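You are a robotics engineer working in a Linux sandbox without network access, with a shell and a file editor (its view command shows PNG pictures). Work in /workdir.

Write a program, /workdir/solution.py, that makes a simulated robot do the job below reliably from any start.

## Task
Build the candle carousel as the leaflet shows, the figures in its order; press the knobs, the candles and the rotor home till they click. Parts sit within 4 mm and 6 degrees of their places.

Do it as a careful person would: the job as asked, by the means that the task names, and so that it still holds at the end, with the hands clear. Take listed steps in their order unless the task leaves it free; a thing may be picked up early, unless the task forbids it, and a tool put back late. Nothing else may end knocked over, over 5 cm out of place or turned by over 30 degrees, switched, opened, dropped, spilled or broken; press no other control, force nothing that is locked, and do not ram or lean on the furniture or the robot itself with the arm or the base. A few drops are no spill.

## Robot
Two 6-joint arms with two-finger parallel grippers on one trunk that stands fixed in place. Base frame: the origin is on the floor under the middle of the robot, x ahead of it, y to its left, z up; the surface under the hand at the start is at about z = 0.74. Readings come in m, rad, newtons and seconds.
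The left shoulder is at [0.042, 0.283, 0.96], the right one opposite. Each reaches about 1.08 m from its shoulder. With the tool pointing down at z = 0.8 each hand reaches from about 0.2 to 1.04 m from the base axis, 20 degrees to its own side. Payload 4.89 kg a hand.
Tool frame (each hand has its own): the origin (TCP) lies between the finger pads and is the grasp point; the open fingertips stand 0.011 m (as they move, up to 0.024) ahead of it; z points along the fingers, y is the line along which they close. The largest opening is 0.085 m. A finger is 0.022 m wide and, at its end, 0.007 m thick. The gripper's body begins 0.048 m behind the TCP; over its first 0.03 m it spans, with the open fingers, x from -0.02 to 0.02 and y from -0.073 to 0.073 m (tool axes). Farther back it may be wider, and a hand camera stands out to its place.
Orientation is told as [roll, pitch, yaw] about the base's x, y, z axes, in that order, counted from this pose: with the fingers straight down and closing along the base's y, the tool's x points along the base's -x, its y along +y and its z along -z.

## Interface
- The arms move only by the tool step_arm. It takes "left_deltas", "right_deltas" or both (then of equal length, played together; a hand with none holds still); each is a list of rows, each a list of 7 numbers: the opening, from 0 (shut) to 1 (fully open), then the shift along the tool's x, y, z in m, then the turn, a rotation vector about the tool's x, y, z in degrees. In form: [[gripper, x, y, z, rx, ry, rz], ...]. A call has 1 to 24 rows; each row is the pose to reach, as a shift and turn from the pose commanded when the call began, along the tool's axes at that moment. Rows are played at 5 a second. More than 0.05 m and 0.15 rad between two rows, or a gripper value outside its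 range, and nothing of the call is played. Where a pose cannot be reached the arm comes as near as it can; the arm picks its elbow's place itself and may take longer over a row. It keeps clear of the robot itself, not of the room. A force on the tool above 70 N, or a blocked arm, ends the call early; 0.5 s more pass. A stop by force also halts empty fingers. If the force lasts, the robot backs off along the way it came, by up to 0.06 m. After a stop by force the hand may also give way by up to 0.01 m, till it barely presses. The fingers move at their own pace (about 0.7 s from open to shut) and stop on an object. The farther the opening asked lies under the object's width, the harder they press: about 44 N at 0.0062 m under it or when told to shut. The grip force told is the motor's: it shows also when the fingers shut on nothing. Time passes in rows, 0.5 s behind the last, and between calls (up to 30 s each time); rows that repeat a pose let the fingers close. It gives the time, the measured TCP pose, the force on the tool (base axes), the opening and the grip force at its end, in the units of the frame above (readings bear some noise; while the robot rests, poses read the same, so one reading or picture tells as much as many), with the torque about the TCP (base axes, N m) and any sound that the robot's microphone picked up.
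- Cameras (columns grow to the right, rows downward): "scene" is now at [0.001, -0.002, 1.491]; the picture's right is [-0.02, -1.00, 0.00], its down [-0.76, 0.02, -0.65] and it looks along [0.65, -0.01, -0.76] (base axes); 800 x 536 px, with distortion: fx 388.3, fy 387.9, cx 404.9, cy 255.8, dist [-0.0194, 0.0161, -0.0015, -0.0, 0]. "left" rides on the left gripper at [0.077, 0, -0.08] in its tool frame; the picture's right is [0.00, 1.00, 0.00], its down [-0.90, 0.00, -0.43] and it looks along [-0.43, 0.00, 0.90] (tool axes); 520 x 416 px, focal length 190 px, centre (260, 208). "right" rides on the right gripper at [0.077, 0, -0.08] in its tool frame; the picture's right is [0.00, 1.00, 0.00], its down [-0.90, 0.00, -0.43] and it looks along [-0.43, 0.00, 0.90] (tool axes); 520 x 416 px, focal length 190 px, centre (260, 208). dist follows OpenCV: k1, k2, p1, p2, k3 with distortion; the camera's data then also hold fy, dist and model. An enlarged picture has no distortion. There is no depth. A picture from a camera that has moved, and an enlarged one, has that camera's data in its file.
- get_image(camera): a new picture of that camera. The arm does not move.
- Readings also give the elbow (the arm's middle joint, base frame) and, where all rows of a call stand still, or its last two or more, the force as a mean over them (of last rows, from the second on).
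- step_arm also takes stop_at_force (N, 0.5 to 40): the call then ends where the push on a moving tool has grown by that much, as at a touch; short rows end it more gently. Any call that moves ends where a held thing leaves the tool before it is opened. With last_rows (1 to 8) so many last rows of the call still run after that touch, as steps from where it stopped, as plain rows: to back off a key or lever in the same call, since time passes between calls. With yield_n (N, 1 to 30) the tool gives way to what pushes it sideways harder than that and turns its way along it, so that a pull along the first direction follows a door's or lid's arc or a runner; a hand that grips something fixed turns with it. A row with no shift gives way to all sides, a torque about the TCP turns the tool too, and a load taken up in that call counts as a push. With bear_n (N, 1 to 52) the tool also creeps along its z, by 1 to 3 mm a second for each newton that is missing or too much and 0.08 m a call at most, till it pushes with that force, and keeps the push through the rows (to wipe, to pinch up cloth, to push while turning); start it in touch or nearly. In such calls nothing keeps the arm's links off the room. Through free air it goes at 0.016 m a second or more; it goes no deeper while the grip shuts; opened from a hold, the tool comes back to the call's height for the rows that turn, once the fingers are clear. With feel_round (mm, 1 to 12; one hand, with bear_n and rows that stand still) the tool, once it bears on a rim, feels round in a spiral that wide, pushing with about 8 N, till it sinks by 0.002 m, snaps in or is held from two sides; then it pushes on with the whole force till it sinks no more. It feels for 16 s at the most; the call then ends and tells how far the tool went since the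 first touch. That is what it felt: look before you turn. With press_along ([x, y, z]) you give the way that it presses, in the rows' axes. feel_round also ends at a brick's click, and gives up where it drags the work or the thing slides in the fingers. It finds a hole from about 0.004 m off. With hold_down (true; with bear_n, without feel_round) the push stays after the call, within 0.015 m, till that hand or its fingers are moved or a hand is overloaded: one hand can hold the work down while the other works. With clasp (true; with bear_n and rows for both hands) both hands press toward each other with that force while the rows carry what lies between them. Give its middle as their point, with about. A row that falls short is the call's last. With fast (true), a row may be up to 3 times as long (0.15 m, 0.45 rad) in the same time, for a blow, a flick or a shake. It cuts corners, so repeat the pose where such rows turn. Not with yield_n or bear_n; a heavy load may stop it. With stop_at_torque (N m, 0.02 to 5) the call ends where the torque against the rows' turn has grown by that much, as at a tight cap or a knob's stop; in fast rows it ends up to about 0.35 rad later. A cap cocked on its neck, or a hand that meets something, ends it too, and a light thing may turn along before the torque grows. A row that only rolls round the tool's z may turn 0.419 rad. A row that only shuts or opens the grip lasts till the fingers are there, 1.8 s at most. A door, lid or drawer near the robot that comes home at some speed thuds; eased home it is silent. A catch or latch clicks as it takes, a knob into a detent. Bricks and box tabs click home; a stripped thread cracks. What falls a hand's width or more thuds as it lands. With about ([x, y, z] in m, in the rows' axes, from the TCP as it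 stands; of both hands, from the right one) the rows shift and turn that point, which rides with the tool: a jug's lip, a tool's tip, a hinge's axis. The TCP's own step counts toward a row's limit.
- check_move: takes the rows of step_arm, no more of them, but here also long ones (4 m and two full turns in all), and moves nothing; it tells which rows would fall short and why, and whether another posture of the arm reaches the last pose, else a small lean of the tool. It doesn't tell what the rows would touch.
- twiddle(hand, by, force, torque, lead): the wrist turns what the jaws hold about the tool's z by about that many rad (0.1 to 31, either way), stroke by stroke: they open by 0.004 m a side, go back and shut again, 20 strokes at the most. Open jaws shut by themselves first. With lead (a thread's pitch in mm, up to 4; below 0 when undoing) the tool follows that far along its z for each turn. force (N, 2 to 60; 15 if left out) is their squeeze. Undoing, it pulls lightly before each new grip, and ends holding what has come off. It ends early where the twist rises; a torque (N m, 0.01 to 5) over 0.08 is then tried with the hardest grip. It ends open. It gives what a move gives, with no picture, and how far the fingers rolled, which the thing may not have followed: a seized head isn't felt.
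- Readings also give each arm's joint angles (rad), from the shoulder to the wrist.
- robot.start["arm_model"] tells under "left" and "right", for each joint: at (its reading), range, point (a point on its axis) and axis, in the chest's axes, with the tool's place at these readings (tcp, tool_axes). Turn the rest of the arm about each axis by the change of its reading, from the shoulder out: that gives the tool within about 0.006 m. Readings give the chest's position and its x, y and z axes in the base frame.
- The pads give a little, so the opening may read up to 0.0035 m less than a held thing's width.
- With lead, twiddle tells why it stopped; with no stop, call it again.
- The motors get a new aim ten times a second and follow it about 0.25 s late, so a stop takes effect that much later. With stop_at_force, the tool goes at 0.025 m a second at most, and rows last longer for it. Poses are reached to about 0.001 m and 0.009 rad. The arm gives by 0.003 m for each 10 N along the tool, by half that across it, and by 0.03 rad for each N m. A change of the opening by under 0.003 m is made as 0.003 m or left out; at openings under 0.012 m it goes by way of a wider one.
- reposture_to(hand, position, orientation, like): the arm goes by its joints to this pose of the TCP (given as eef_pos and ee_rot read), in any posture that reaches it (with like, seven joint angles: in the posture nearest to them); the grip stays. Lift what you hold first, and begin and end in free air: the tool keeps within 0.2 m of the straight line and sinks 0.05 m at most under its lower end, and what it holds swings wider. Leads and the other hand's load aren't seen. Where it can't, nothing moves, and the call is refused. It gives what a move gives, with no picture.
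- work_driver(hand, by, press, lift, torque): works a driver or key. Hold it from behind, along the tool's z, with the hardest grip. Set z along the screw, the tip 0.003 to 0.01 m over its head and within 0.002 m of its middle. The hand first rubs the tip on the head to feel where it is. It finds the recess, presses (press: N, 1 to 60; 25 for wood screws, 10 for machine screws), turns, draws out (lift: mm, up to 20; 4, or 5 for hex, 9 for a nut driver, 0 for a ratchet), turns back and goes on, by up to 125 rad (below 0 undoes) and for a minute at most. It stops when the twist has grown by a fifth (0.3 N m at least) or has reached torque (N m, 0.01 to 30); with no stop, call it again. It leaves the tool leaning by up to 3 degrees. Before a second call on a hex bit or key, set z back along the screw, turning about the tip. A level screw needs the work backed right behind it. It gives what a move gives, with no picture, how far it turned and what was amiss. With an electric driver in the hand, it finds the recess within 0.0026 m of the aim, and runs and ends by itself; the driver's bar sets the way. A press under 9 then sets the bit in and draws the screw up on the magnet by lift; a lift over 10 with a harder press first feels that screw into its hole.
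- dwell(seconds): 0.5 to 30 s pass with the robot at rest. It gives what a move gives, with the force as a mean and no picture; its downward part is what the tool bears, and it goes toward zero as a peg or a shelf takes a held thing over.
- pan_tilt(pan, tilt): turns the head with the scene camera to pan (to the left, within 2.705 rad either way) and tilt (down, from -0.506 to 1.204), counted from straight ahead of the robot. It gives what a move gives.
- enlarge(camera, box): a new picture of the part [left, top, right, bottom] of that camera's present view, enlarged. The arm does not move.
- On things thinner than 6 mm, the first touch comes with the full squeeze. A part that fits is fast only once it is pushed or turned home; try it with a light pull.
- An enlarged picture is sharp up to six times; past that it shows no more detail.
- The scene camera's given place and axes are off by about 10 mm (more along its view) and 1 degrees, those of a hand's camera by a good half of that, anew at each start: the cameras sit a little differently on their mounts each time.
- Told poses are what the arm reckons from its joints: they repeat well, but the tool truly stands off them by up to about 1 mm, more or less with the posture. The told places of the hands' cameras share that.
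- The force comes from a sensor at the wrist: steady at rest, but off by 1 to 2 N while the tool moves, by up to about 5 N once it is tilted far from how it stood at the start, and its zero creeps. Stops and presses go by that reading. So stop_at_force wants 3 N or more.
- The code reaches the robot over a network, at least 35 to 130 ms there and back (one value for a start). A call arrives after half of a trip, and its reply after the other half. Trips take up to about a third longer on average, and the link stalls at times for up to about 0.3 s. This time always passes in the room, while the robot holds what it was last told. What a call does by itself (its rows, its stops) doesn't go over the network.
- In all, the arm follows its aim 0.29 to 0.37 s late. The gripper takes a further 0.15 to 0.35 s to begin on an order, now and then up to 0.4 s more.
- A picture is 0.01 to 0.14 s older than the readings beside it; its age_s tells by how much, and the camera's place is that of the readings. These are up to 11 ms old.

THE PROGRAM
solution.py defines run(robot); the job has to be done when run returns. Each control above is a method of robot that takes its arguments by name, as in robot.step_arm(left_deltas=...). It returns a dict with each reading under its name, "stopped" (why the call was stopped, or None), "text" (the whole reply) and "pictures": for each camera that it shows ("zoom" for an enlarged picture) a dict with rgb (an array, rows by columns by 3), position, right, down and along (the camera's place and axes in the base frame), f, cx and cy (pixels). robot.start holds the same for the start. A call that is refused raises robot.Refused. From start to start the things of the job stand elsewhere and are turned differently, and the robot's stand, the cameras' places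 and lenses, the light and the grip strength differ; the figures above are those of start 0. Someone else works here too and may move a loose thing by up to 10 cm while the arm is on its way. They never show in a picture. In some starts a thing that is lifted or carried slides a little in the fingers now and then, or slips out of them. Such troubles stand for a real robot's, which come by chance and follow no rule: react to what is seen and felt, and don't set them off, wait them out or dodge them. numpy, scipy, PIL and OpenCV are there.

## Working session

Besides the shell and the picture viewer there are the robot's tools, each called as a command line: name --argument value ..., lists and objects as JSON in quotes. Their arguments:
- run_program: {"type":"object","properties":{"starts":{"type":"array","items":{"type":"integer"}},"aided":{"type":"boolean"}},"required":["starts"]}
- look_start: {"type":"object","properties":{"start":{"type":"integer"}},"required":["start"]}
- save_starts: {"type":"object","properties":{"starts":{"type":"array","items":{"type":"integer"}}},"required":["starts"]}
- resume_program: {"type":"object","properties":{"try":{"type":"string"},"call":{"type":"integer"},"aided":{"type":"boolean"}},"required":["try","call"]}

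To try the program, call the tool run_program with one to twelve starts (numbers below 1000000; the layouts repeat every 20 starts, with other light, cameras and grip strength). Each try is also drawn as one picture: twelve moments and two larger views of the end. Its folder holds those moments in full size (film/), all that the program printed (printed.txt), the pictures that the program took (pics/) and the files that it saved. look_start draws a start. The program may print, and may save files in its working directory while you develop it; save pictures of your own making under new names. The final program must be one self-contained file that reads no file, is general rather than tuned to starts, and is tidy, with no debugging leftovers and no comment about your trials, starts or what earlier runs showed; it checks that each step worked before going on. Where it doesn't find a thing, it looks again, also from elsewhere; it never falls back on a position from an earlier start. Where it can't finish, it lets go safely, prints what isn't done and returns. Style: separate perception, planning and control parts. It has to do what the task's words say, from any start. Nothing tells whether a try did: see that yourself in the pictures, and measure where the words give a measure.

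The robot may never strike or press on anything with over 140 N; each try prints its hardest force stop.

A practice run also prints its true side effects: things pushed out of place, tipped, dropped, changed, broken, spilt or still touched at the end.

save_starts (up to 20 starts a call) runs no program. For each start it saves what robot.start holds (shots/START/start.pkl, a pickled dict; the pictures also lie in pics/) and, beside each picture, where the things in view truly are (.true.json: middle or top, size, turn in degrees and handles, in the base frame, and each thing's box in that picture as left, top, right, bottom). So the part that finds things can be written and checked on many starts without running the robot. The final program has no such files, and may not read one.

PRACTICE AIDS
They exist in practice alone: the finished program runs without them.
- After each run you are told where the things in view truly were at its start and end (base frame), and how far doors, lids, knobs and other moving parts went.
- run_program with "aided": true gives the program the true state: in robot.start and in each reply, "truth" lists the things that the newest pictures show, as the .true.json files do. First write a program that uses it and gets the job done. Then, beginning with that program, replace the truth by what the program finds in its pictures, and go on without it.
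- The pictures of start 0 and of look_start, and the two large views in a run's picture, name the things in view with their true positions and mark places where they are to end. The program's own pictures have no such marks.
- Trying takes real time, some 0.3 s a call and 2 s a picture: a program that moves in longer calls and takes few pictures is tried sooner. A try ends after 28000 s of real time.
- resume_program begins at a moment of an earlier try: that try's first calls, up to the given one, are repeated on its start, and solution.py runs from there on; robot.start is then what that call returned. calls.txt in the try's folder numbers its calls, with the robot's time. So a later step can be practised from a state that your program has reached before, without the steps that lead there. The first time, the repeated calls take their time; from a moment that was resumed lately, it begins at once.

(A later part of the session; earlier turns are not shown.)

```bash
cd /workdir; ls runs | tail -9; grep "CONFIRM\|FORCED\|Trouble\| plan \|built \|UNDO\|NOT HOME\| ! \|STEP\|recovered" runs/041_start57/full.txt | cut -c1-260 | head -70; ls runs/041_start57 | head -60
```

```text
040_start47
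041_start54
041_start55
041_start56
041_start57
041_start58
041_start59
041_start60
041_start61
[59] STEP 0 bearing 
[59]  plan bearing left pick 90/-0/0 place 90/-0/-0 cost 0.3 
[94]  built bearing [-0.3  0.2  0. ] lean 0.2
[94] STEP 1 spindle 
[94]  plan spindle right pick 94/-0/0 place 90/-0/-0 cost 0.5 
[134]  built spindle [0.1 0.2 0. ] lean 4.0
[134] STEP 2 turntable 
[134]  plan turntable right pick 58/42/-0 place 11/45/-2 cost 1.0 
[174]  built turntable [-0.4 -0.2  0. ] lean 0.5
[174] STEP 3 gnome 
[174]  plan gnome right pick -75/25/0 place -0/25/-0 cost 3.6 
[230]  built gnome [-0.1  0.1 -0. ] lean 6.9
[230] STEP 4 snowman 
[230]  plan snowman right pick -105/35/0 place -105/33/7 cost 0.9 
[242]   ! heard: thud | stopped in row 13 (right hand): the held thing left the tool; the commanded pose is now the measured one
Trouble: the snowman slipped out of the fingers.
[301]   CONFIRM snowman 2 [ 729. -334.  745.] lean 128 q0.62 -> []
[301]  recovered; loose: WANTED ['snowman']
[301] STEP 4 snowman 
Trouble: no snowman was found.
[354]  recovered; loose: WANTED ['snowman']
[354] STEP 4 snowman 
Trouble: no snowman was found.
[414]   CONFIRM fir 3 [ 737. -345.  763.] lean 0 q0.61 -> [([736.0, -345.0, 767.0], 0, 0.74)]
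[414]  recovered; loose: WANTED ['snowman']
[414] STEP 4 snowman 
Trouble: no snowman was found.
[472]   CONFIRM snowman 2 [ 730. -336.  745.] lean 123 q0.71 -> []
[472]  recovered; loose: WANTED ['snowman']
[472] STEP 4 snowman 
Trouble: no snowman was found.
[525]  recovered; loose: WANTED ['snowman']
[525] STEP 4 snowman 
Trouble: no snowman was found.
[578]  recovered; loose: WANTED ['snowman']
[578] STEP 4 snowman 
Trouble: no snowman was found.
[629]  recovered; loose: WANTED ['snowman']
[629] STEP 4 snowman 
Trouble: no snowman was found.
[682]  recovered; loose: WANTED ['snowman']
[682] STEP 4 snowman 
Trouble: no snowman was found.
[735]  recovered; loose: WANTED ['snowman']
[735] STEP 4 snowman 
Trouble: no snowman was found.
calls.txt
confirm_301.pkl
confirm_414.pkl
confirm_472.pkl
film
film.png
full.txt
log.pkl
pics
printed.txt
solution.py
state_0.pkl
state_1.pkl
state_2.pkl
state_3.pkl
state_4.pkl
state_r1.pkl
state_r2.pkl
state_r3.pkl
state_r4.pkl
state_r5.pkl
state_r6.pkl
state_r7.pkl
state_r8.pkl
state_r9.pkl
stock_1.pkl
stock_10.pkl
stock_2.pkl
stock_3.pkl
stock_4.pkl
stock_5.pkl
stock_6.pkl
stock_7.pkl
stock_8.pkl
stock_9.pkl
```

```bash
cd /workdir; cat src/scene.py src/fallen.py
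```

```text
from fallen import *
# ======================================================================================
# Perception, part 4: keeping track of the build, the loose parts and what a hand holds.
# ======================================================================================

SEEN, MISSING = 0.5, 0.35
ROLLING_REACH, KIT_REACH = 0.25, 0.55


def drift(kind, first, second):
    """How far a thing's ends (and its rim, unless it is round) lie apart in two poses."""
    ends = np.array([0 * UP, kind.height * UP] + [(kind.radius, 0, 0)] * bool(kind.symmetry))
    return np.linalg.norm(transform(first, ends) - transform(second, ends), axis=1).max()


def is_in_view(thing, views, others):
    return sum(len(view.outline(thing.kind, thing.pose, others)[0]) for view in views) >= 25


def measure_resting(part, views, others, floor):
    """Measures a loose part from close by; a tall one may lean, and one that has fallen may be propped up."""
    pose, kind = part.pose, part.kind
    flat = upright(np.r_[part.middle[:2], floor], heading(pose[:3, 2])) @ lying_pose(kind)
    if lies(pose) and drift(kind, flat, pose) < 6 * MM:
        starts = [nudged(flat, turns(flat, part.middle, UP * yaw)[0]) for yaw in np.arange(8 if kind is KNOB else 1) * np.pi / 4]
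        leans = [unit(np.cross(pose[:3, 2], UP)) * 0.4 * MM / kind.height]
    elif lean_of(pose) > 3 * DEG:
        starts, leans = [pose], np.eye(3)[:2] * 2 * DEG
    else:
        starts, leans = [pose], np.eye(3)[:2] * (0.5 if kind in (SPINDLE, POST, CANDLE) else 0.05) * DEG
    part = max((sharpen(Thing(kind, start), views, 6 * MM, others) for start in starts), key=lambda seen: seen.quality)
    return fit(part, views, np.vstack([table_freedom(part, MM), turns(part.pose, part.middle, *leans)]), others=others)


def measure_seated(part, views, others, proud, sway):
    """Measures a built part, which may be turned and, if `proud`, not be down; a tall one's top may be `sway` off."""
    kind, pose, foot = part.kind, part.pose, part.pose[:3, 3]
    x, y, z = pose[:3, :3].T
    if kind in (SPINDLE, POST):
        swing = 2 * MM / kind.height
        sweeps = [(row, round(sway / (2 * MM))) for row in turns(pose, foot, x * swing, y * swing)]
        pose = best_aligned(kind, pose_grid(pose, *sweeps), views, 2 * MM, others, pull=3)[1]
    elif kind is TURNTABLE and not proud:
        sweeps = zip(np.vstack([shifts(x * MM, y * MM), turns(pose, foot, x * 1.3 * DEG, y * 1.3 * DEG)]), (1, 1, 6, 6))
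        pose = best_aligned(kind, pose_grid(pose, *sweeps), views, MM, others, pull=3)[1]
    else:
        sweeps = zip(shifts(x * MM, y * MM, z * MM), (2, 2, 8 * proud))
        pose = best_aligned(kind, pose_grid(shifted(pose, z * 5 * MM * proud), *sweeps), views, MM, others, pull=3)[1]
    lean = {TURNTABLE: 2.0, BEARING: 0.1}.get(kind, 1.0) * DEG
    freedom = np.vstack([shifts(x * 0.5 * MM, y * 0.5 * MM, z * (0.5 if proud else 0.05) * MM),
                         turns(pose, pose[:3, 3], x * lean, y * lean, z * (3 if kind.symmetry else 0.01) * DEG)])
    return fit(Thing(kind, pose), views, freedom, slack=2.5 * MM, others=others)


def measure_tipped(turntable, place, views, others):
    """Measures the turntable, which tips and turns at the lightest touch, most exactly at the peg at this place."""
    pose = turntable.pose
    pivot, outward = transform(pose, -UP * 12 * MM), unit(pose[:3, :3] @ (place * (1, 1, 0)))
    onward = np.cross(pose[:3, 2], outward)
    ways = np.vstack([turns(pose, pivot, onward * 0.7 * DEG, outward * 0.8 * DEG), shifts(outward * MM, onward * MM)])
    start = best_aligned(TURNTABLE, pose_grid(pose, *zip(ways, (10, 4, 2, 1))), views, 0.7 * MM, others, pull=10)[1]
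    freedom = np.vstack([ways * [[5], [4], [1], [1]], shifts(UP * 0.3 * MM), turns(pose, pivot, pose[:3, 2] * 2 * DEG)])
    seen = fit(turntable, views, freedom, start, MM, others)
    peg = seen.pose @ upright(place)
    start = best_aligned(PEG, pose_grid(peg, (shifts(onward * 0.5 * MM)[0], 10)), views, 0.5 * MM, others, pull=10)[1]
    found = fit(Thing(PEG, peg), views, shifts(onward * 3 * MM, outward * 0.3 * MM, UP * 0.2 * MM), start, MM, others)
    if found.quality > SEEN:
        yaw = (found.pose - peg)[:3, 3] @ onward / np.hypot(*place[:2])
        seen.pose = seen.pose @ upright((0, 0, 0), yaw)
        seen.pose[:3, 3] += found.pose[:3, 3] - transform(seen.pose, place)
    return seen


def keeled_bearing(seat, views):
    """The pose of a bearing that is tipped up in its ring, toward where the views show spindle and turntable."""
    pivot = make_pose(transform(seat, BEARING.middle) + UP * 3 * MM)
    swings = np.vstack([circle(lean, 0, 6 * lean) for lean in range(12, 42)]) * DEG
    poses = np.array([pivot @ make_pose(axes=turn(swing)) @ make_pose(-BEARING.middle) for swing in swings])
    total, count = colour_sums("white", poses[:, None, :3, 3] + poses[:, None, :3, 2] * np.c_[0.07:0.18:0.01], views)
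    disc = make_pose(np.add(SPINDLE_STEP.place, TURNTABLE_STEP.place) * MM)
    return poses[np.argmax(np.mean(total / (count + 1), axis=1) + colour_scores(TURNTABLE, poses @ disc, views))]


def settled_in_hand(part, grasp_point):
    """A part's pose in the tool's frame once the pads have turned it flush and centred it."""
    closing = part.pose[1, :3]
    if part.kind is CROSSBAR:
        flush = np.array([0, np.sign(closing[1]), 0])
    else:
        flush = unit(closing * ((0, 0, 1) if abs(closing[2]) > 0.7 else (1, 1, 0)))
    axes = part.pose[:3, :3] @ turn(np.cross(flush, closing))
    return make_pose(transform(part.pose, grasp_point) * (1, 0, 1) - axes @ grasp_point, axes)


def measure_gripped(load, view):
    """Measures a part (given in the tool's frame) that the pads have shut on, but not yet lifted."""
    part = Thing(load.kind, view.tool @ load.pose)
    x, y, z, pivot = view.tool[:3].T
    spin = 4 * DEG if part.kind.wheel else 0.2 * DEG
    freedom = np.vstack([shifts(np.cross(y, UP) * 0.5 * MM, y * 0.3 * MM, z * 0.3 * MM, UP * 0.2 * MM),
                         turns(part.pose, pivot, y * 0.2 * DEG, np.cross(y, UP) * 0.2 * DEG),
                         turns(part.pose, part.middle, UP * spin)])
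    seen = fit(part, [view], freedom, slack=2 * MM)
    return Thing(load.kind, inverse(view.tool) @ seen.pose, seen.quality)


def measure_held(load, view):
    """Measures a carried part (given in the tool's frame), which may have slid and swung between the pads."""
    part, (x, y, z, pivot) = Thing(load.kind, view.tool @ load.pose), view.tool[:3].T
    pivot = pivot + 12 * MM * z

    def refined(start, play):
        freedom = np.vstack([shifts(x * play, y * 0.1 * MM, z * play),
                             turns(start, pivot, x * 0.2 * DEG, y * play / 0.03, z * 0.2 * DEG)])
        return fit(part, [view], freedom, start)

    swing = np.clip(1.2 * MM / np.linalg.norm(part.cloud - pivot, axis=1).max(), 0.5 * DEG, 3 * DEG)
    sweeps = zip(np.vstack([shifts(x * MM, z * MM), turns(part.pose, pivot, y * swing)]), (8, 12, 8))
    still = refined(part.pose, 0.25 * MM)
    slid = refined(best_aligned(part.kind, pose_grid(part.pose, *sweeps), [view], 1.2 * MM, pull=5)[1], 2 * MM)
    seen = slid if slid.quality > still.quality + 0.15 else still
    if load.kind is CROSSBAR:
        seen = fit(seen, [view], turns(seen.pose, pivot, y * 2 * DEG))
    return Thing(load.kind, inverse(view.tool) @ seen.pose, seen.quality)


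class Scene:
    """What is known of the table: the base, the parts built onto it (by step), the loose parts and the rest.

    checked: the built steps whose parts have been seen to be home; lost: parts where they were last known to be;
    headroom: how tall those may stand, till they have been looked for; refuted: where close views showed no part.
    """

    def __init__(self, base):
        self.base, self.floor = base, base.pose[2, 3]
        self.built, self.pressed, self.checked, self.loose = {}, {}, set(), []
        self.lost, self.refuted, self.headroom, self.reach = [], [], 0.0, ROLLING_REACH
        self.rack, self.stands = None, []
        self.clutter = self.places = np.zeros((0, 3))

    @property
    def open_steps(self):
        return [step for step in LEAFLET if step not in self.built or step.clicks and step not in self.pressed]

    @property
    def front(self):
        """The way from the base toward the robot."""
        return unit(self.base.middle * (-1, -1, 0))

    @property
    def figures(self):
        return [step for step in FIGURE_STEPS if step in self.built]

    @property
    def is_keeled_over(self):
        return TURNTABLE_STEP in self.built and lean_of(self.built[SPINDLE_STEP].pose) > 10 * DEG

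    @property
    def racked(self):
        return [part for part in self.loose if self.rack and not lies(part.pose)
                and RACK.hull.distance(transform(inverse(self.rack.pose), part.pose[:3, 3])) < 0]

    @property
    def things(self):
        return [self.base, *self.built.values(), *self.loose, *self.stands, *([self.rack] if self.rack else [])]

    @property
    def build_cloud(self):
        return np.vstack([thing.cloud for thing in (self.base, *self.built.values())])

    @property
    def wanted(self):
        """The kinds of the parts that are still to be built in, but whose place is not known."""
        known = Counter(part.kind for part in self.loose)
        return list((Counter(step.kind for step in LEAFLET if step not in self.built) - known).elements())

    def near(self, point, reach, *besides):
        return [thing for thing in self.things if thing not in besides
                and np.linalg.norm((thing.middle - point)[:2]) < reach + thing.kind.radius]

    def obstacles(self, *besides, sway=True):
        """Points on everything; a free spindle counts with all the room that it may sway in, or else as upright."""
        things = [thing for thing in self.things if thing not in besides]
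        if SPINDLE_STEP in self.built and CROSSBAR_STEP not in self.built and not self.is_keeled_over:
            things = [thing for thing in things if sway or thing is not self.built[SPINDLE_STEP]]
            things.append(Thing(SWAY if sway else SPINDLE, self.seat(SPINDLE_STEP)))
        if self.figures == FIGURE_STEPS:
            things.append(Thing(ROUND, self.built[TURNTABLE_STEP].pose))
        return cKDTree(np.vstack([self.clutter, *(thing.cloud for thing in things)]))

    # ---- the build

    def seat(self, step):
        """Where a step's part belongs, given how its host stands; the first figure's peg is to face the front."""
        host = self.built[step.host] if step.host else self.base
        seat = host.pose @ upright(np.array(step.place) * MM)
        if step is TURNTABLE_STEP:
            return seat @ upright((0, 0, 0), heading(self.front @ seat[:3, :3]) - heading(FIGURE_STEPS[0].place))
        return make_pose(seat[:3, 3], self.base.pose[:3, :3]) if step is SPINDLE_STEP else seat

    def move(self, host, pose):
        """Moves the base (host None) or a built part, with all that it carries."""
        thing = self.built[host] if host else self.base
        change = pose @ inverse(thing.pose)
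        thing.pose = pose
        for step, part in self.built.items():
            if step.host is host:
                self.move(step, change @ part.pose)

    def undo(self, host):
        """Strikes a step from the built ones and gives its part; the parts that rest on it count as lost."""
        for step in [step for step in self.built if step.host is host]:
            self.lose(self.undo(step))
        self.pressed.pop(host, None)
        self.checked.discard(host)
        return self.built.pop(host)

    def measure_base(self, views):
        """Measures the base anew; tells whether it was found, or None if the views do not show its place."""
        views = [view for view in views if view.shows(view.project(self.base.cloud)).mean() > 0.5]
        others = self.near(self.base.middle, 0.15, self.base)
        if not is_in_view(self.base, views, others):
            return None
        seen = sharpen(self.base, views, 4 * MM, others)
        if seen.quality > SEEN:
            self.move(None, seen.pose)
        return bool(seen.quality > SEEN)

    def measure_built(self, step, views, proud=False):
        """Measures a built part anew; tells whether it was found, or None if the views leave that open."""
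        part, sway = self.built[step], (28 if step is SPINDLE_STEP else 8 if proud else 2) * MM
        others = self.near(self.base.middle, 0.15, part)
        if step in POST_STEPS or step is SPINDLE_STEP and CROSSBAR_STEP in self.built:
            self.move(step, self.seat(step))
            sway = 2 * MM
        elif step is not SPINDLE_STEP:
            self.sink(step)
        if not is_in_view(part, views, others):
            return None
        if part.kind.wheel:
            self.move(step, self.turned(step, views, others))
        seen = measure_seated(part, views, others, proud, sway)
        if seen.quality > SEEN:
            self.move(step, seen.pose)
            return True
        return None if seen.quality > MISSING and (step in self.checked or likeness(seen, views) > 0.05) else False

    def measure_peg(self, step, views):
        """Measures the turntable for a figure's step; gives how high that peg is tipped, or None if it is not seen."""
        turntable, place = self.built[TURNTABLE_STEP], np.array(step.place) * MM
        seen = measure_tipped(turntable, place, views, self.near(turntable.middle, 0.15, turntable))
        if seen.quality < MISSING:
            return None
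        self.move(TURNTABLE_STEP, seen.pose)
        return seen.pose[2, :2] @ place[:2]

    def turned(self, step, views, others):
        """The turntable's or the rotor's pose after it may have turned by itself; figures tell by how much."""
        part = self.built[step]
        figures = [figure for figure in self.built if figure.host is step]
        if not figures:
            return nearest_turn(Thing(part.kind, aligned(part.kind, part.pose, views, 3 * MM, others, False)), part.pose)
        poses = np.array([part.pose @ upright((0, 0, 0), yaw) for yaw in np.arange(0, 360, 2) * DEG])
        scores = sum(colour_scores(figure.kind, poses @ upright(np.array(figure.place) * MM), views) for figure in figures)
        return poses[ndimage.gaussian_filter1d(scores, 3, mode="wrap").argmax()]

    def is_home(self, step):
        """Whether a built part is down on its seat and stands straight on it; a figure may have ridden on a little."""
        error, play = inverse(self.seat(step)) @ self.built[step].pose, 2 if step in FIGURE_STEPS else 1
        return np.hypot(*error[:2, 3]) < 3 * MM * play and error[2, 3] < 2.5 * MM * play and lean_of(error) < 7 * DEG

    def is_captive(self, step):
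        """Whether a part is known to be home, and cannot leave its seat unless the spindle does."""
        return step in self.checked and SPINDLE_STEP in self.built and (step is BEARING_STEP or step in FIGURE_STEPS)

    def find_base(self, views):
        """Finds the base anew after it has been moved; tells whether it did."""
        base = find_part(BASE, views, self.floor, self.stands)
        if base:
            self.move(None, nearest_turn(base, self.base.pose))
        return bool(base)

    def stand_spindle(self, bearing_pose):
        """Takes the bearing to have this pose, with the spindle straight in it."""
        self.move(BEARING_STEP, bearing_pose)
        self.move(SPINDLE_STEP, bearing_pose @ make_pose(np.array(SPINDLE_STEP.place) * MM))

    def find_keeled(self, views):
        """Looks whether the spindle has keeled over with its bearing, till the turntable's rim met the base."""
        if TURNTABLE_STEP not in self.built or CROSSBAR_STEP in self.built:
            return False
        before = {step: part.pose for step, part in self.built.items()}
        self.stand_spindle(keeled_bearing(self.seat(BEARING_STEP), views))
        if self.measure_built(SPINDLE_STEP, views) and self.measure_built(TURNTABLE_STEP, views):
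            return True
        for step, pose in before.items():
            self.built[step].pose = pose
        return False

    def review_build(self, views):
        """Measures the built parts anew; those that are not home count as loose, or as lost if they are not seen."""
        for step in LEAFLET:
            if step in self.built and not self.is_captive(step):
                found = self.measure_built(step, views, proud=step not in self.checked)
                if not found and step is SPINDLE_STEP and self.find_keeled(views):
                    found = True
                if found and (step in self.checked or self.is_home(step)):
                    self.settle(step)
                elif found is False:
                    self.lose(self.undo(step))
                elif found and not self.pressed.get(step):
                    self.loose.append(self.undo(step))

    def sink(self, step):
        """Takes a part to be exactly as high as its seat."""
        seat, pose = self.seat(step), self.built[step].pose
        self.move(step, shifted(pose, -seat[:3, 2] * (inverse(seat) @ pose)[2, 3]))

    def settle(self, step):
        """Notes that a part has been seen to be home."""
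        self.sink(step)
        self.checked.add(step)

    # ---- the table

    @staticmethod
    def mask(views, things):
        for view in views:
            view.mask(things)

    def mask_alike(self, views, kind):
        self.mask(views, [thing for thing in self.things if thing.kind.colour == kind.colour])

    def lose(self, part):
        self.lost.append(part)
        self.headroom = max(self.headroom, RACK.height + part.kind.length)

    def take_stock(self, views):
        """Brings everything on the table up to date, from views that cover it; gives the lost parts that it found."""
        grid, on_table = table_top(views, self.floor)
        self.stands = find_stands(views, grid, on_table, self.stands)
        self.mask(views, [self.base, *self.built.values(), *self.stands])
        self.find_rack(views)
        there = [part for part in self.loose
                 if not self.refutals(part.middle) and (part in self.racked or self.is_still_there(part, views))]
        self.lost, self.loose = self.lost + [part for part in self.loose if part not in there], list(there)
        for kind in sorted(self.wanted, key=lambda kind: -kind.length):
            self.loose += filter(None, [self.search(kind, views)])
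        self.mask(views, self.things)
        self.places = grid[::4, ::4][ndimage.binary_erosion(on_table, iterations=24)[::4, ::4]]
        clutter = find_clutter(views, grid, on_table)
        known = cKDTree(np.vstack([thing.cloud[:, :2] for thing in (self.base, *self.built.values(), *self.loose)]))
        self.clutter, self.headroom = clutter[known.query(clutter[:, :2])[0] > 10 * MM], 0.0
        return [part for part in self.loose if part not in there and self.last_seen(part.kind)]

    def last_seen(self, kind):
        return [part for part in self.lost if part.kind is kind]

    def refutals(self, points):
        return sum(np.linalg.norm(points - place, axis=-1) < 15 * MM for place in self.refuted)

    def odds(self, points):
        """How likely it is that what looks like a part is one: things of other kits lie farther from the base."""
        beyond = np.maximum(np.linalg.norm(points - self.base.middle, axis=-1) - KIT_REACH, 0)
        return np.exp(-beyond / 0.15) * 0.6 ** self.refutals(points)

    def search(self, kind, views):
        """Looks for a part all over the table, or, if one of its kind was just lost, for a fallen one around there."""
        lost, area = self.last_seen(kind), WORK_AREA
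        if lost:
            places = np.array([part.middle[:2] for part in lost])
            area = np.clip([places.min(axis=0) - self.reach, places.max(axis=0) + self.reach], *WORK_AREA)
        self.mask(views, self.things)
        anywhere = self.reach > ROLLING_REACH
        resting = find_part(kind, views, self.floor, self.stands, WORK_AREA if anywhere else area, self.odds)
        if resting and not lost:
            return resting
        self.mask_alike(views, kind)
        hints = [part.pose for part in lost if all(drift(kind, part.pose, thing.pose) > 10 * MM for thing in self.things)]
        found = filter(None, (resting, find_fallen(kind, views, self.floor, self.things, area, self.odds, hints)))
        return max(found, key=lambda part: merit(part, views) * self.odds(part.middle), default=None)

    def confirm(self, part, views):
        """Measures a part that has fallen or may have rolled, in close views; it is lost if they do not show it."""
        if not views:
            return
        self.loose.remove(part)
        self.mask_alike(views, part.kind)
        seen = best_way_round(part, views, self.things)
        if seen:
            self.loose.insert(0, seen)
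            self.refuted = [place for place in self.refuted if np.linalg.norm(place - seen.middle) > 20 * MM]
        else:
            self.lost.append(part)
            self.refuted.append(part.middle)

    def close_search(self):
        """Forgets where the parts were lost that have been found; the others will be looked for farther off."""
        self.lost = [part for part in self.lost if part.kind in self.wanted]
        self.reach = self.reach + 0.15 if self.lost else ROLLING_REACH

    def is_still_there(self, thing, views):
        return sharpen(thing, views, 3 * MM, self.near(thing.middle, 0.2, thing)).quality > 0.6

    def find_rack(self, views):
        if self.rack and self.is_still_there(self.rack, views):
            return
        rack = find_part(RACK, views, self.floor, self.stands)
        if rack and self.rack:
            for part in self.racked:
                part.pose = rack.pose @ inverse(self.rack.pose) @ part.pose
        elif rack:
            self.loose += [Thing(kind, rack.pose @ upright(np.r_[place, RACK_FLOOR] * MM))
                           for kind in (SPINDLE, POST, CANDLE) for place in RACK_PLACES[kind.name]]
        self.rack = rack or self.rack
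from search import *
# ======================================================================================
# Perception, part 3: searching for a part that has fallen, and may rest anyhow on anything.
# ======================================================================================

FALL_HEIGHTS = np.arange(4, 110, 4) * MM


def closest_views(views, point, count=10):
    showing = [view for view in views if view.shows(view.project(point), 10)]
    return sorted(showing, key=lambda view: view.pixel_size(point))[:count]


def coloured_spots(kind, views, floor, area, others):
    """Points over an area at which the views agree on this kind's colour, and how well; none on other things."""
    spots = np.vstack([table_grid(area, 4 * MM, floor + height).reshape(-1, 3) for height in FALL_HEIGHTS])
    total, count = colour_sums(kind.colour, spots, views)
    shares = total / (count + 1)
    spots, shares = spots[shares > 0.3], shares[shares > 0.3]
    apart = cKDTree(np.vstack([other.cloud for other in others])).query(spots)[0] > 4 * MM
    return spots[apart], shares[apart]


def posed(kind, axes, spots):
    """Poses with these axes that put the middle of a kind's main colour on these spots."""
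    poses = np.tile(np.eye(4), (len(axes), 1, 1))
    poses[:, :3, :3], poses[:, :3, 3] = axes, spots - axes @ kind.core
    return poses


def best_coloured(kind, lean, spots, shares, views, floor, limit=3):
    """The poses that lean about so much and fit the colours best: many are drawn at random, and a few improved."""
    random = np.random.default_rng(0)
    count = int(np.clip(20 * len(spots) * kind.length / 0.05, 3000, 30000))
    angles = random.uniform(-np.pi, np.pi, (count, 3)) * (1, 0, 1) + np.outer(random.normal(lean, 10 * DEG, count), (0, 1, 0))
    cores = random.choice(spots, count, p=shares ** 4 / np.sum(shares ** 4))
    poses = posed(kind, Rotation.from_euler("ZYZ", angles).as_matrix(), cores)
    poses = poses[np.minimum(poses[:, 2, 3], poses[:, 2, 3] + poses[:, 2, 2] * kind.height) > floor - 6 * MM]
    scores, found = colour_scores(kind, poses, views), []
    while len(found) < limit and scores.max(initial=0) > 0.1:
        pose = poses[scores.argmax()]
        for spread in np.array([5, 5, 3, 3, 2, 1]) * MM:
            steps = random.normal(0, spread, (200, 6)) * np.linspace(0, 1, 200)[:, None] ** 0.3
            trials = posed(kind, Rotation.from_rotvec(2 * steps[:, 3:] / kind.length).as_matrix() @ pose[:3, :3],
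                           transform(pose, kind.core) + steps[:, :3])
            pose = trials[colour_scores(kind, trials, views).argmax()]
        found.append(pose)
        gaps = poses[:, :3, :3] @ kind.core + poses[:, :3, 3] - transform(poses[scores.argmax()], kind.core)
        scores[np.linalg.norm(gaps, axis=1) < max(kind.length / 4, 12 * MM)] = 0
    return found


def measure_freely(thing, views, others):
    """Measures a thing that may be a few millimetres off in every way."""
    kind, pose = thing.kind, thing.pose
    if kind.wheel:
        pose = aligned(kind, pose, views, 6 * MM, others, turn_known=False)
    for step in (2 * MM, 1 * MM):
        x, y, z = pose[:3, :3].T * step
        swings = turns(pose, transform(pose, kind.middle), *(2 * np.array([x, y, z]) / kind.length))
        along, across, spin = ((x, (z, y), swings[1:]) if kind is CROSSBAR else (z, (x, y), swings[:2]))
        for sweeps in ([(shifts(along)[0], 7)], [(row, 2) for row in (*shifts(*across), *spin)]):
            pose = best_aligned(kind, pose_grid(pose, *sweeps), views, step, others)[1]
    swing = min(6 * MM / kind.length, 10 * DEG)
    freedom = np.vstack([shifts(*np.eye(3) * 3 * MM), turns(pose, transform(pose, kind.middle), *np.eye(3) * swing)])
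    seen = fit(Thing(kind, pose), views, freedom, slack=2 * MM, others=others)
    if lean_of(seen.pose) < 6 * DEG:
        level = Thing(kind, upright(seen.middle - kind.middle, heading(seen.pose[:3, 0])))
        level = fit(level, views, table_freedom(level, 2 * MM), others=others)
        return level if level.quality > seen.quality - 0.03 else seen
    return seen


def top_contrast(thing, views):
    """How much the hole or the wick that marks a thing's top stands out."""
    if not thing.kind.telltale:
        return 0.0
    height, radius = thing.kind.telltale
    spot, ring = (transform(thing.pose, circle(each, height) * MM) for each in (0.6, radius))
    tones = [[lookup(view.smooth(1.0), view.project(points)) for points in (spot, ring)] for view in views]
    return np.mean([np.linalg.norm(inner - np.median(outer, axis=0), axis=1).max() for inner, outer in tones])


def look_alikes(thing):
    """The poses that a round thing's own may be mistaken for."""
    kind = thing.kind
    choices = [thing.pose[:3, :3] @ END_OVER_END]
    if kind.height < 3 * kind.radius:
        choices = [np.eye(3), END_OVER_END, *(about_z(k * np.pi / 4) @ turn([0, np.pi / 2, 0]) for k in range(8))]
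    return [] if kind.symmetry else [make_pose(thing.middle - axes @ kind.middle, axes) for axes in choices]


def merit(thing, views):
    """How well a thing fits the views, by its edges, its colours and the mark on its top."""
    if thing.kind is not BEARING and stands_on_head(thing.pose):
        return 0.0
    return thing.quality + 0.5 * (likeness(thing, views) + top_contrast(thing, closest_views(views, thing.middle)))


def measure_anyhow(kind, pose, views, others):
    middle = transform(pose, kind.middle)
    near = [other for other in others if np.linalg.norm(other.middle - middle) < 0.12 + other.kind.length / 2]
    return measure_freely(Thing(kind, pose), closest_views(views, middle), near)


def best_way_round(thing, views, others):
    """The thing measured in that of its look-alike poses which fits best; None if none fits."""
    best = max((measure_anyhow(thing.kind, pose, views, others) for pose in (thing.pose, *look_alikes(thing))),
               key=lambda seen: merit(seen, views))
    return best if best.quality > 0.55 and likeness(best, views) > 0.15 else None


def find_fallen(kind, views, floor, others, area, odds, hints):
    """The likeliest thing of this kind over an area, apart from the other things, or None; hints: poses to try."""
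    spots, shares = coloured_spots(kind, views, floor, area, others)
    leans, shares = () if not len(spots) else (0,) if kind.symmetry else (0, np.pi / 2), shares * odds(spots) ** 0.5
    roughs = [pose for lean in leans for pose in best_coloured(kind, lean, spots, shares, views, floor)]
    best = likeliest([measure_anyhow(kind, pose, views, others) for pose in (*roughs, *hints)], views, 0.1, odds)
    return best and best_way_round(best, views, others)
```

```bash
cd /workdir; cat tmp/pp.py; cat tmp/dr.py; cat tmp/st.py; cat tmp/b9.py; python tmp/pp.py 041_start57 292 301 1 3
```

```text
exec(open('/workdir/tmp/lg.py').read().split("if __name__")[0])
L=getlog(sys.argv[1]); lo,hi=int(sys.argv[2]),int(sys.argv[3]); sc=float(sys.argv[4]) if len(sys.argv)>4 else .75
ims=[]
for n in sorted(L['pics']):
    if lo<=n<=hi:
        im=cv2.resize(picture(L,n),None,fx=sc,fy=sc,interpolation=cv2.INTER_AREA); e=[x for x in L['log'] if x[0]==n][0]
        cv2.putText(im,'n%d %s'%(n,e[2].get('camera')),(4,16),0,.5,(255,255,0),2); ims.append(im)
sheet(ims,int(sys.argv[5]) if len(sys.argv)>5 else 4)
# drop dataset: samples() -> (run, stock index, kind, place, truth things)
exec(open('/workdir/tmp/st.py').read())
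import re as _re
NAMES={'spindle bearing':'bearing','carousel spindle':'spindle','carousel turntable':'turntable','wooden fir':'fir','wooden snowman':'snowman','wooden gnome':'gnome','carousel post':'post','carousel crossbar':'crossbar','post knob':'knob','carousel rotor':'rotor','carousel candle':'candle'}
def truth_upto(L,lo,hi):
    best=[]
    for e in L['log']:
        if lo<=e[0]<=hi and e[3].get('truth'):
            T=e[3]['truth']; T=T['things'] if isinstance(T,dict) else T
            for t in T:
                if not any(b['name']==t['name'] and np.linalg.norm(np.subtract(b['centre'],t['centre']))<.008 for b in best): best.append(t)
    return best
def mkview(L,r,cams):
    key=r['mount'].tobytes()
    if key not in cams:
        cam=cams[key]=Camera.__new__(Camera); cam.mount=r['mount']; cam.correction=r['corr'].copy(); cam.table_tone=r['tone']
    v=View(dict(r['pic'],n=r['n'],rgb=cv2.imdecode(L['pics'][r['n']],1)[...,::-1].copy()),cams[key],r['opening'],r['load'] and Thing(KINDS[r['load'][0]],r['load'][1])); v.n=r['n']; return v
def stock(run,L,k):
    n,(s,recs)=U_(open('/workdir/runs/%s/stock_%d.pkl'%(run,k),'rb')).load(); cams={}
    return n,s,[mkview(L,r,cams) for r in recs]
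# offline: exec the dev build and load a state pickle
import os,sys; os.environ['OMP_NUM_THREADS']='1'
import types
M=types.ModuleType('<run_path>'); sys.modules['<run_path>']=M
exec(compile(open('/workdir/solution.py').read(),'solution.py','exec'),M.__dict__)
globals().update({k:v for k,v in M.__dict__.items() if not k.startswith('__')})
class _PX: n=0; last=None
PX[0]=_PX()
def state(run,i):
    return U_(open('/workdir/runs/%s/state_%s.pkl'%(run,i),'rb')).load()[1]
def getlog(s): return pickle.load(open('/workdir/runs/%s/log.pkl'%s,'rb'))
def pose_at(L,n,name):
    r=[e for e in L['log'] if e[0]<=n and e[1]!='enlarge'][-1][3]
    return make_pose(r[name+'_eef_pos'],Rotation.from_euler('xyz',r[name+'_ee_rot']).as_matrix()@tool_axes(0))
Scene.refuted=[]
exec(open('/workdir/tmp/dr.py').read())
import glob,json,time
DEV['verbose']=False
M.STOCK.append(1); os.chdir('/tmp')
for run,kk in eval(sys.argv[1]):
    L=getlog(run); k=int(run.split('start')[1])%20
    T={}
    for f in glob.glob('/workdir/shots/%d/pics/*.true.json'%k):
        for t in json.load(open(f))['things']: T[(t['name'],tuple(t['centre']))]=t
    n,s,views=stock(run,L,kk); s.refuted=[]; t0=time.time()
    if kk>1: s.refuted=[p.middle for p in s.loose if p.quality==0]
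    new=s.take_stock(views)
    err=[(min(np.linalg.norm((np.array(x['centre'])-t.middle)[:2]) for x in T.values()),t) for t in s.loose]
    print(run,kk,'stands',len(s.stands),'wanted',[k.name for k in s.wanted],'off',[(t.kind.name,(t.middle*1000).round().tolist()) for e,t in err if e>.006 and t.kind is not CANDLE],'new',[t.kind.name for t in new],'%.0fs'%(time.time()-t0),flush=True)
```

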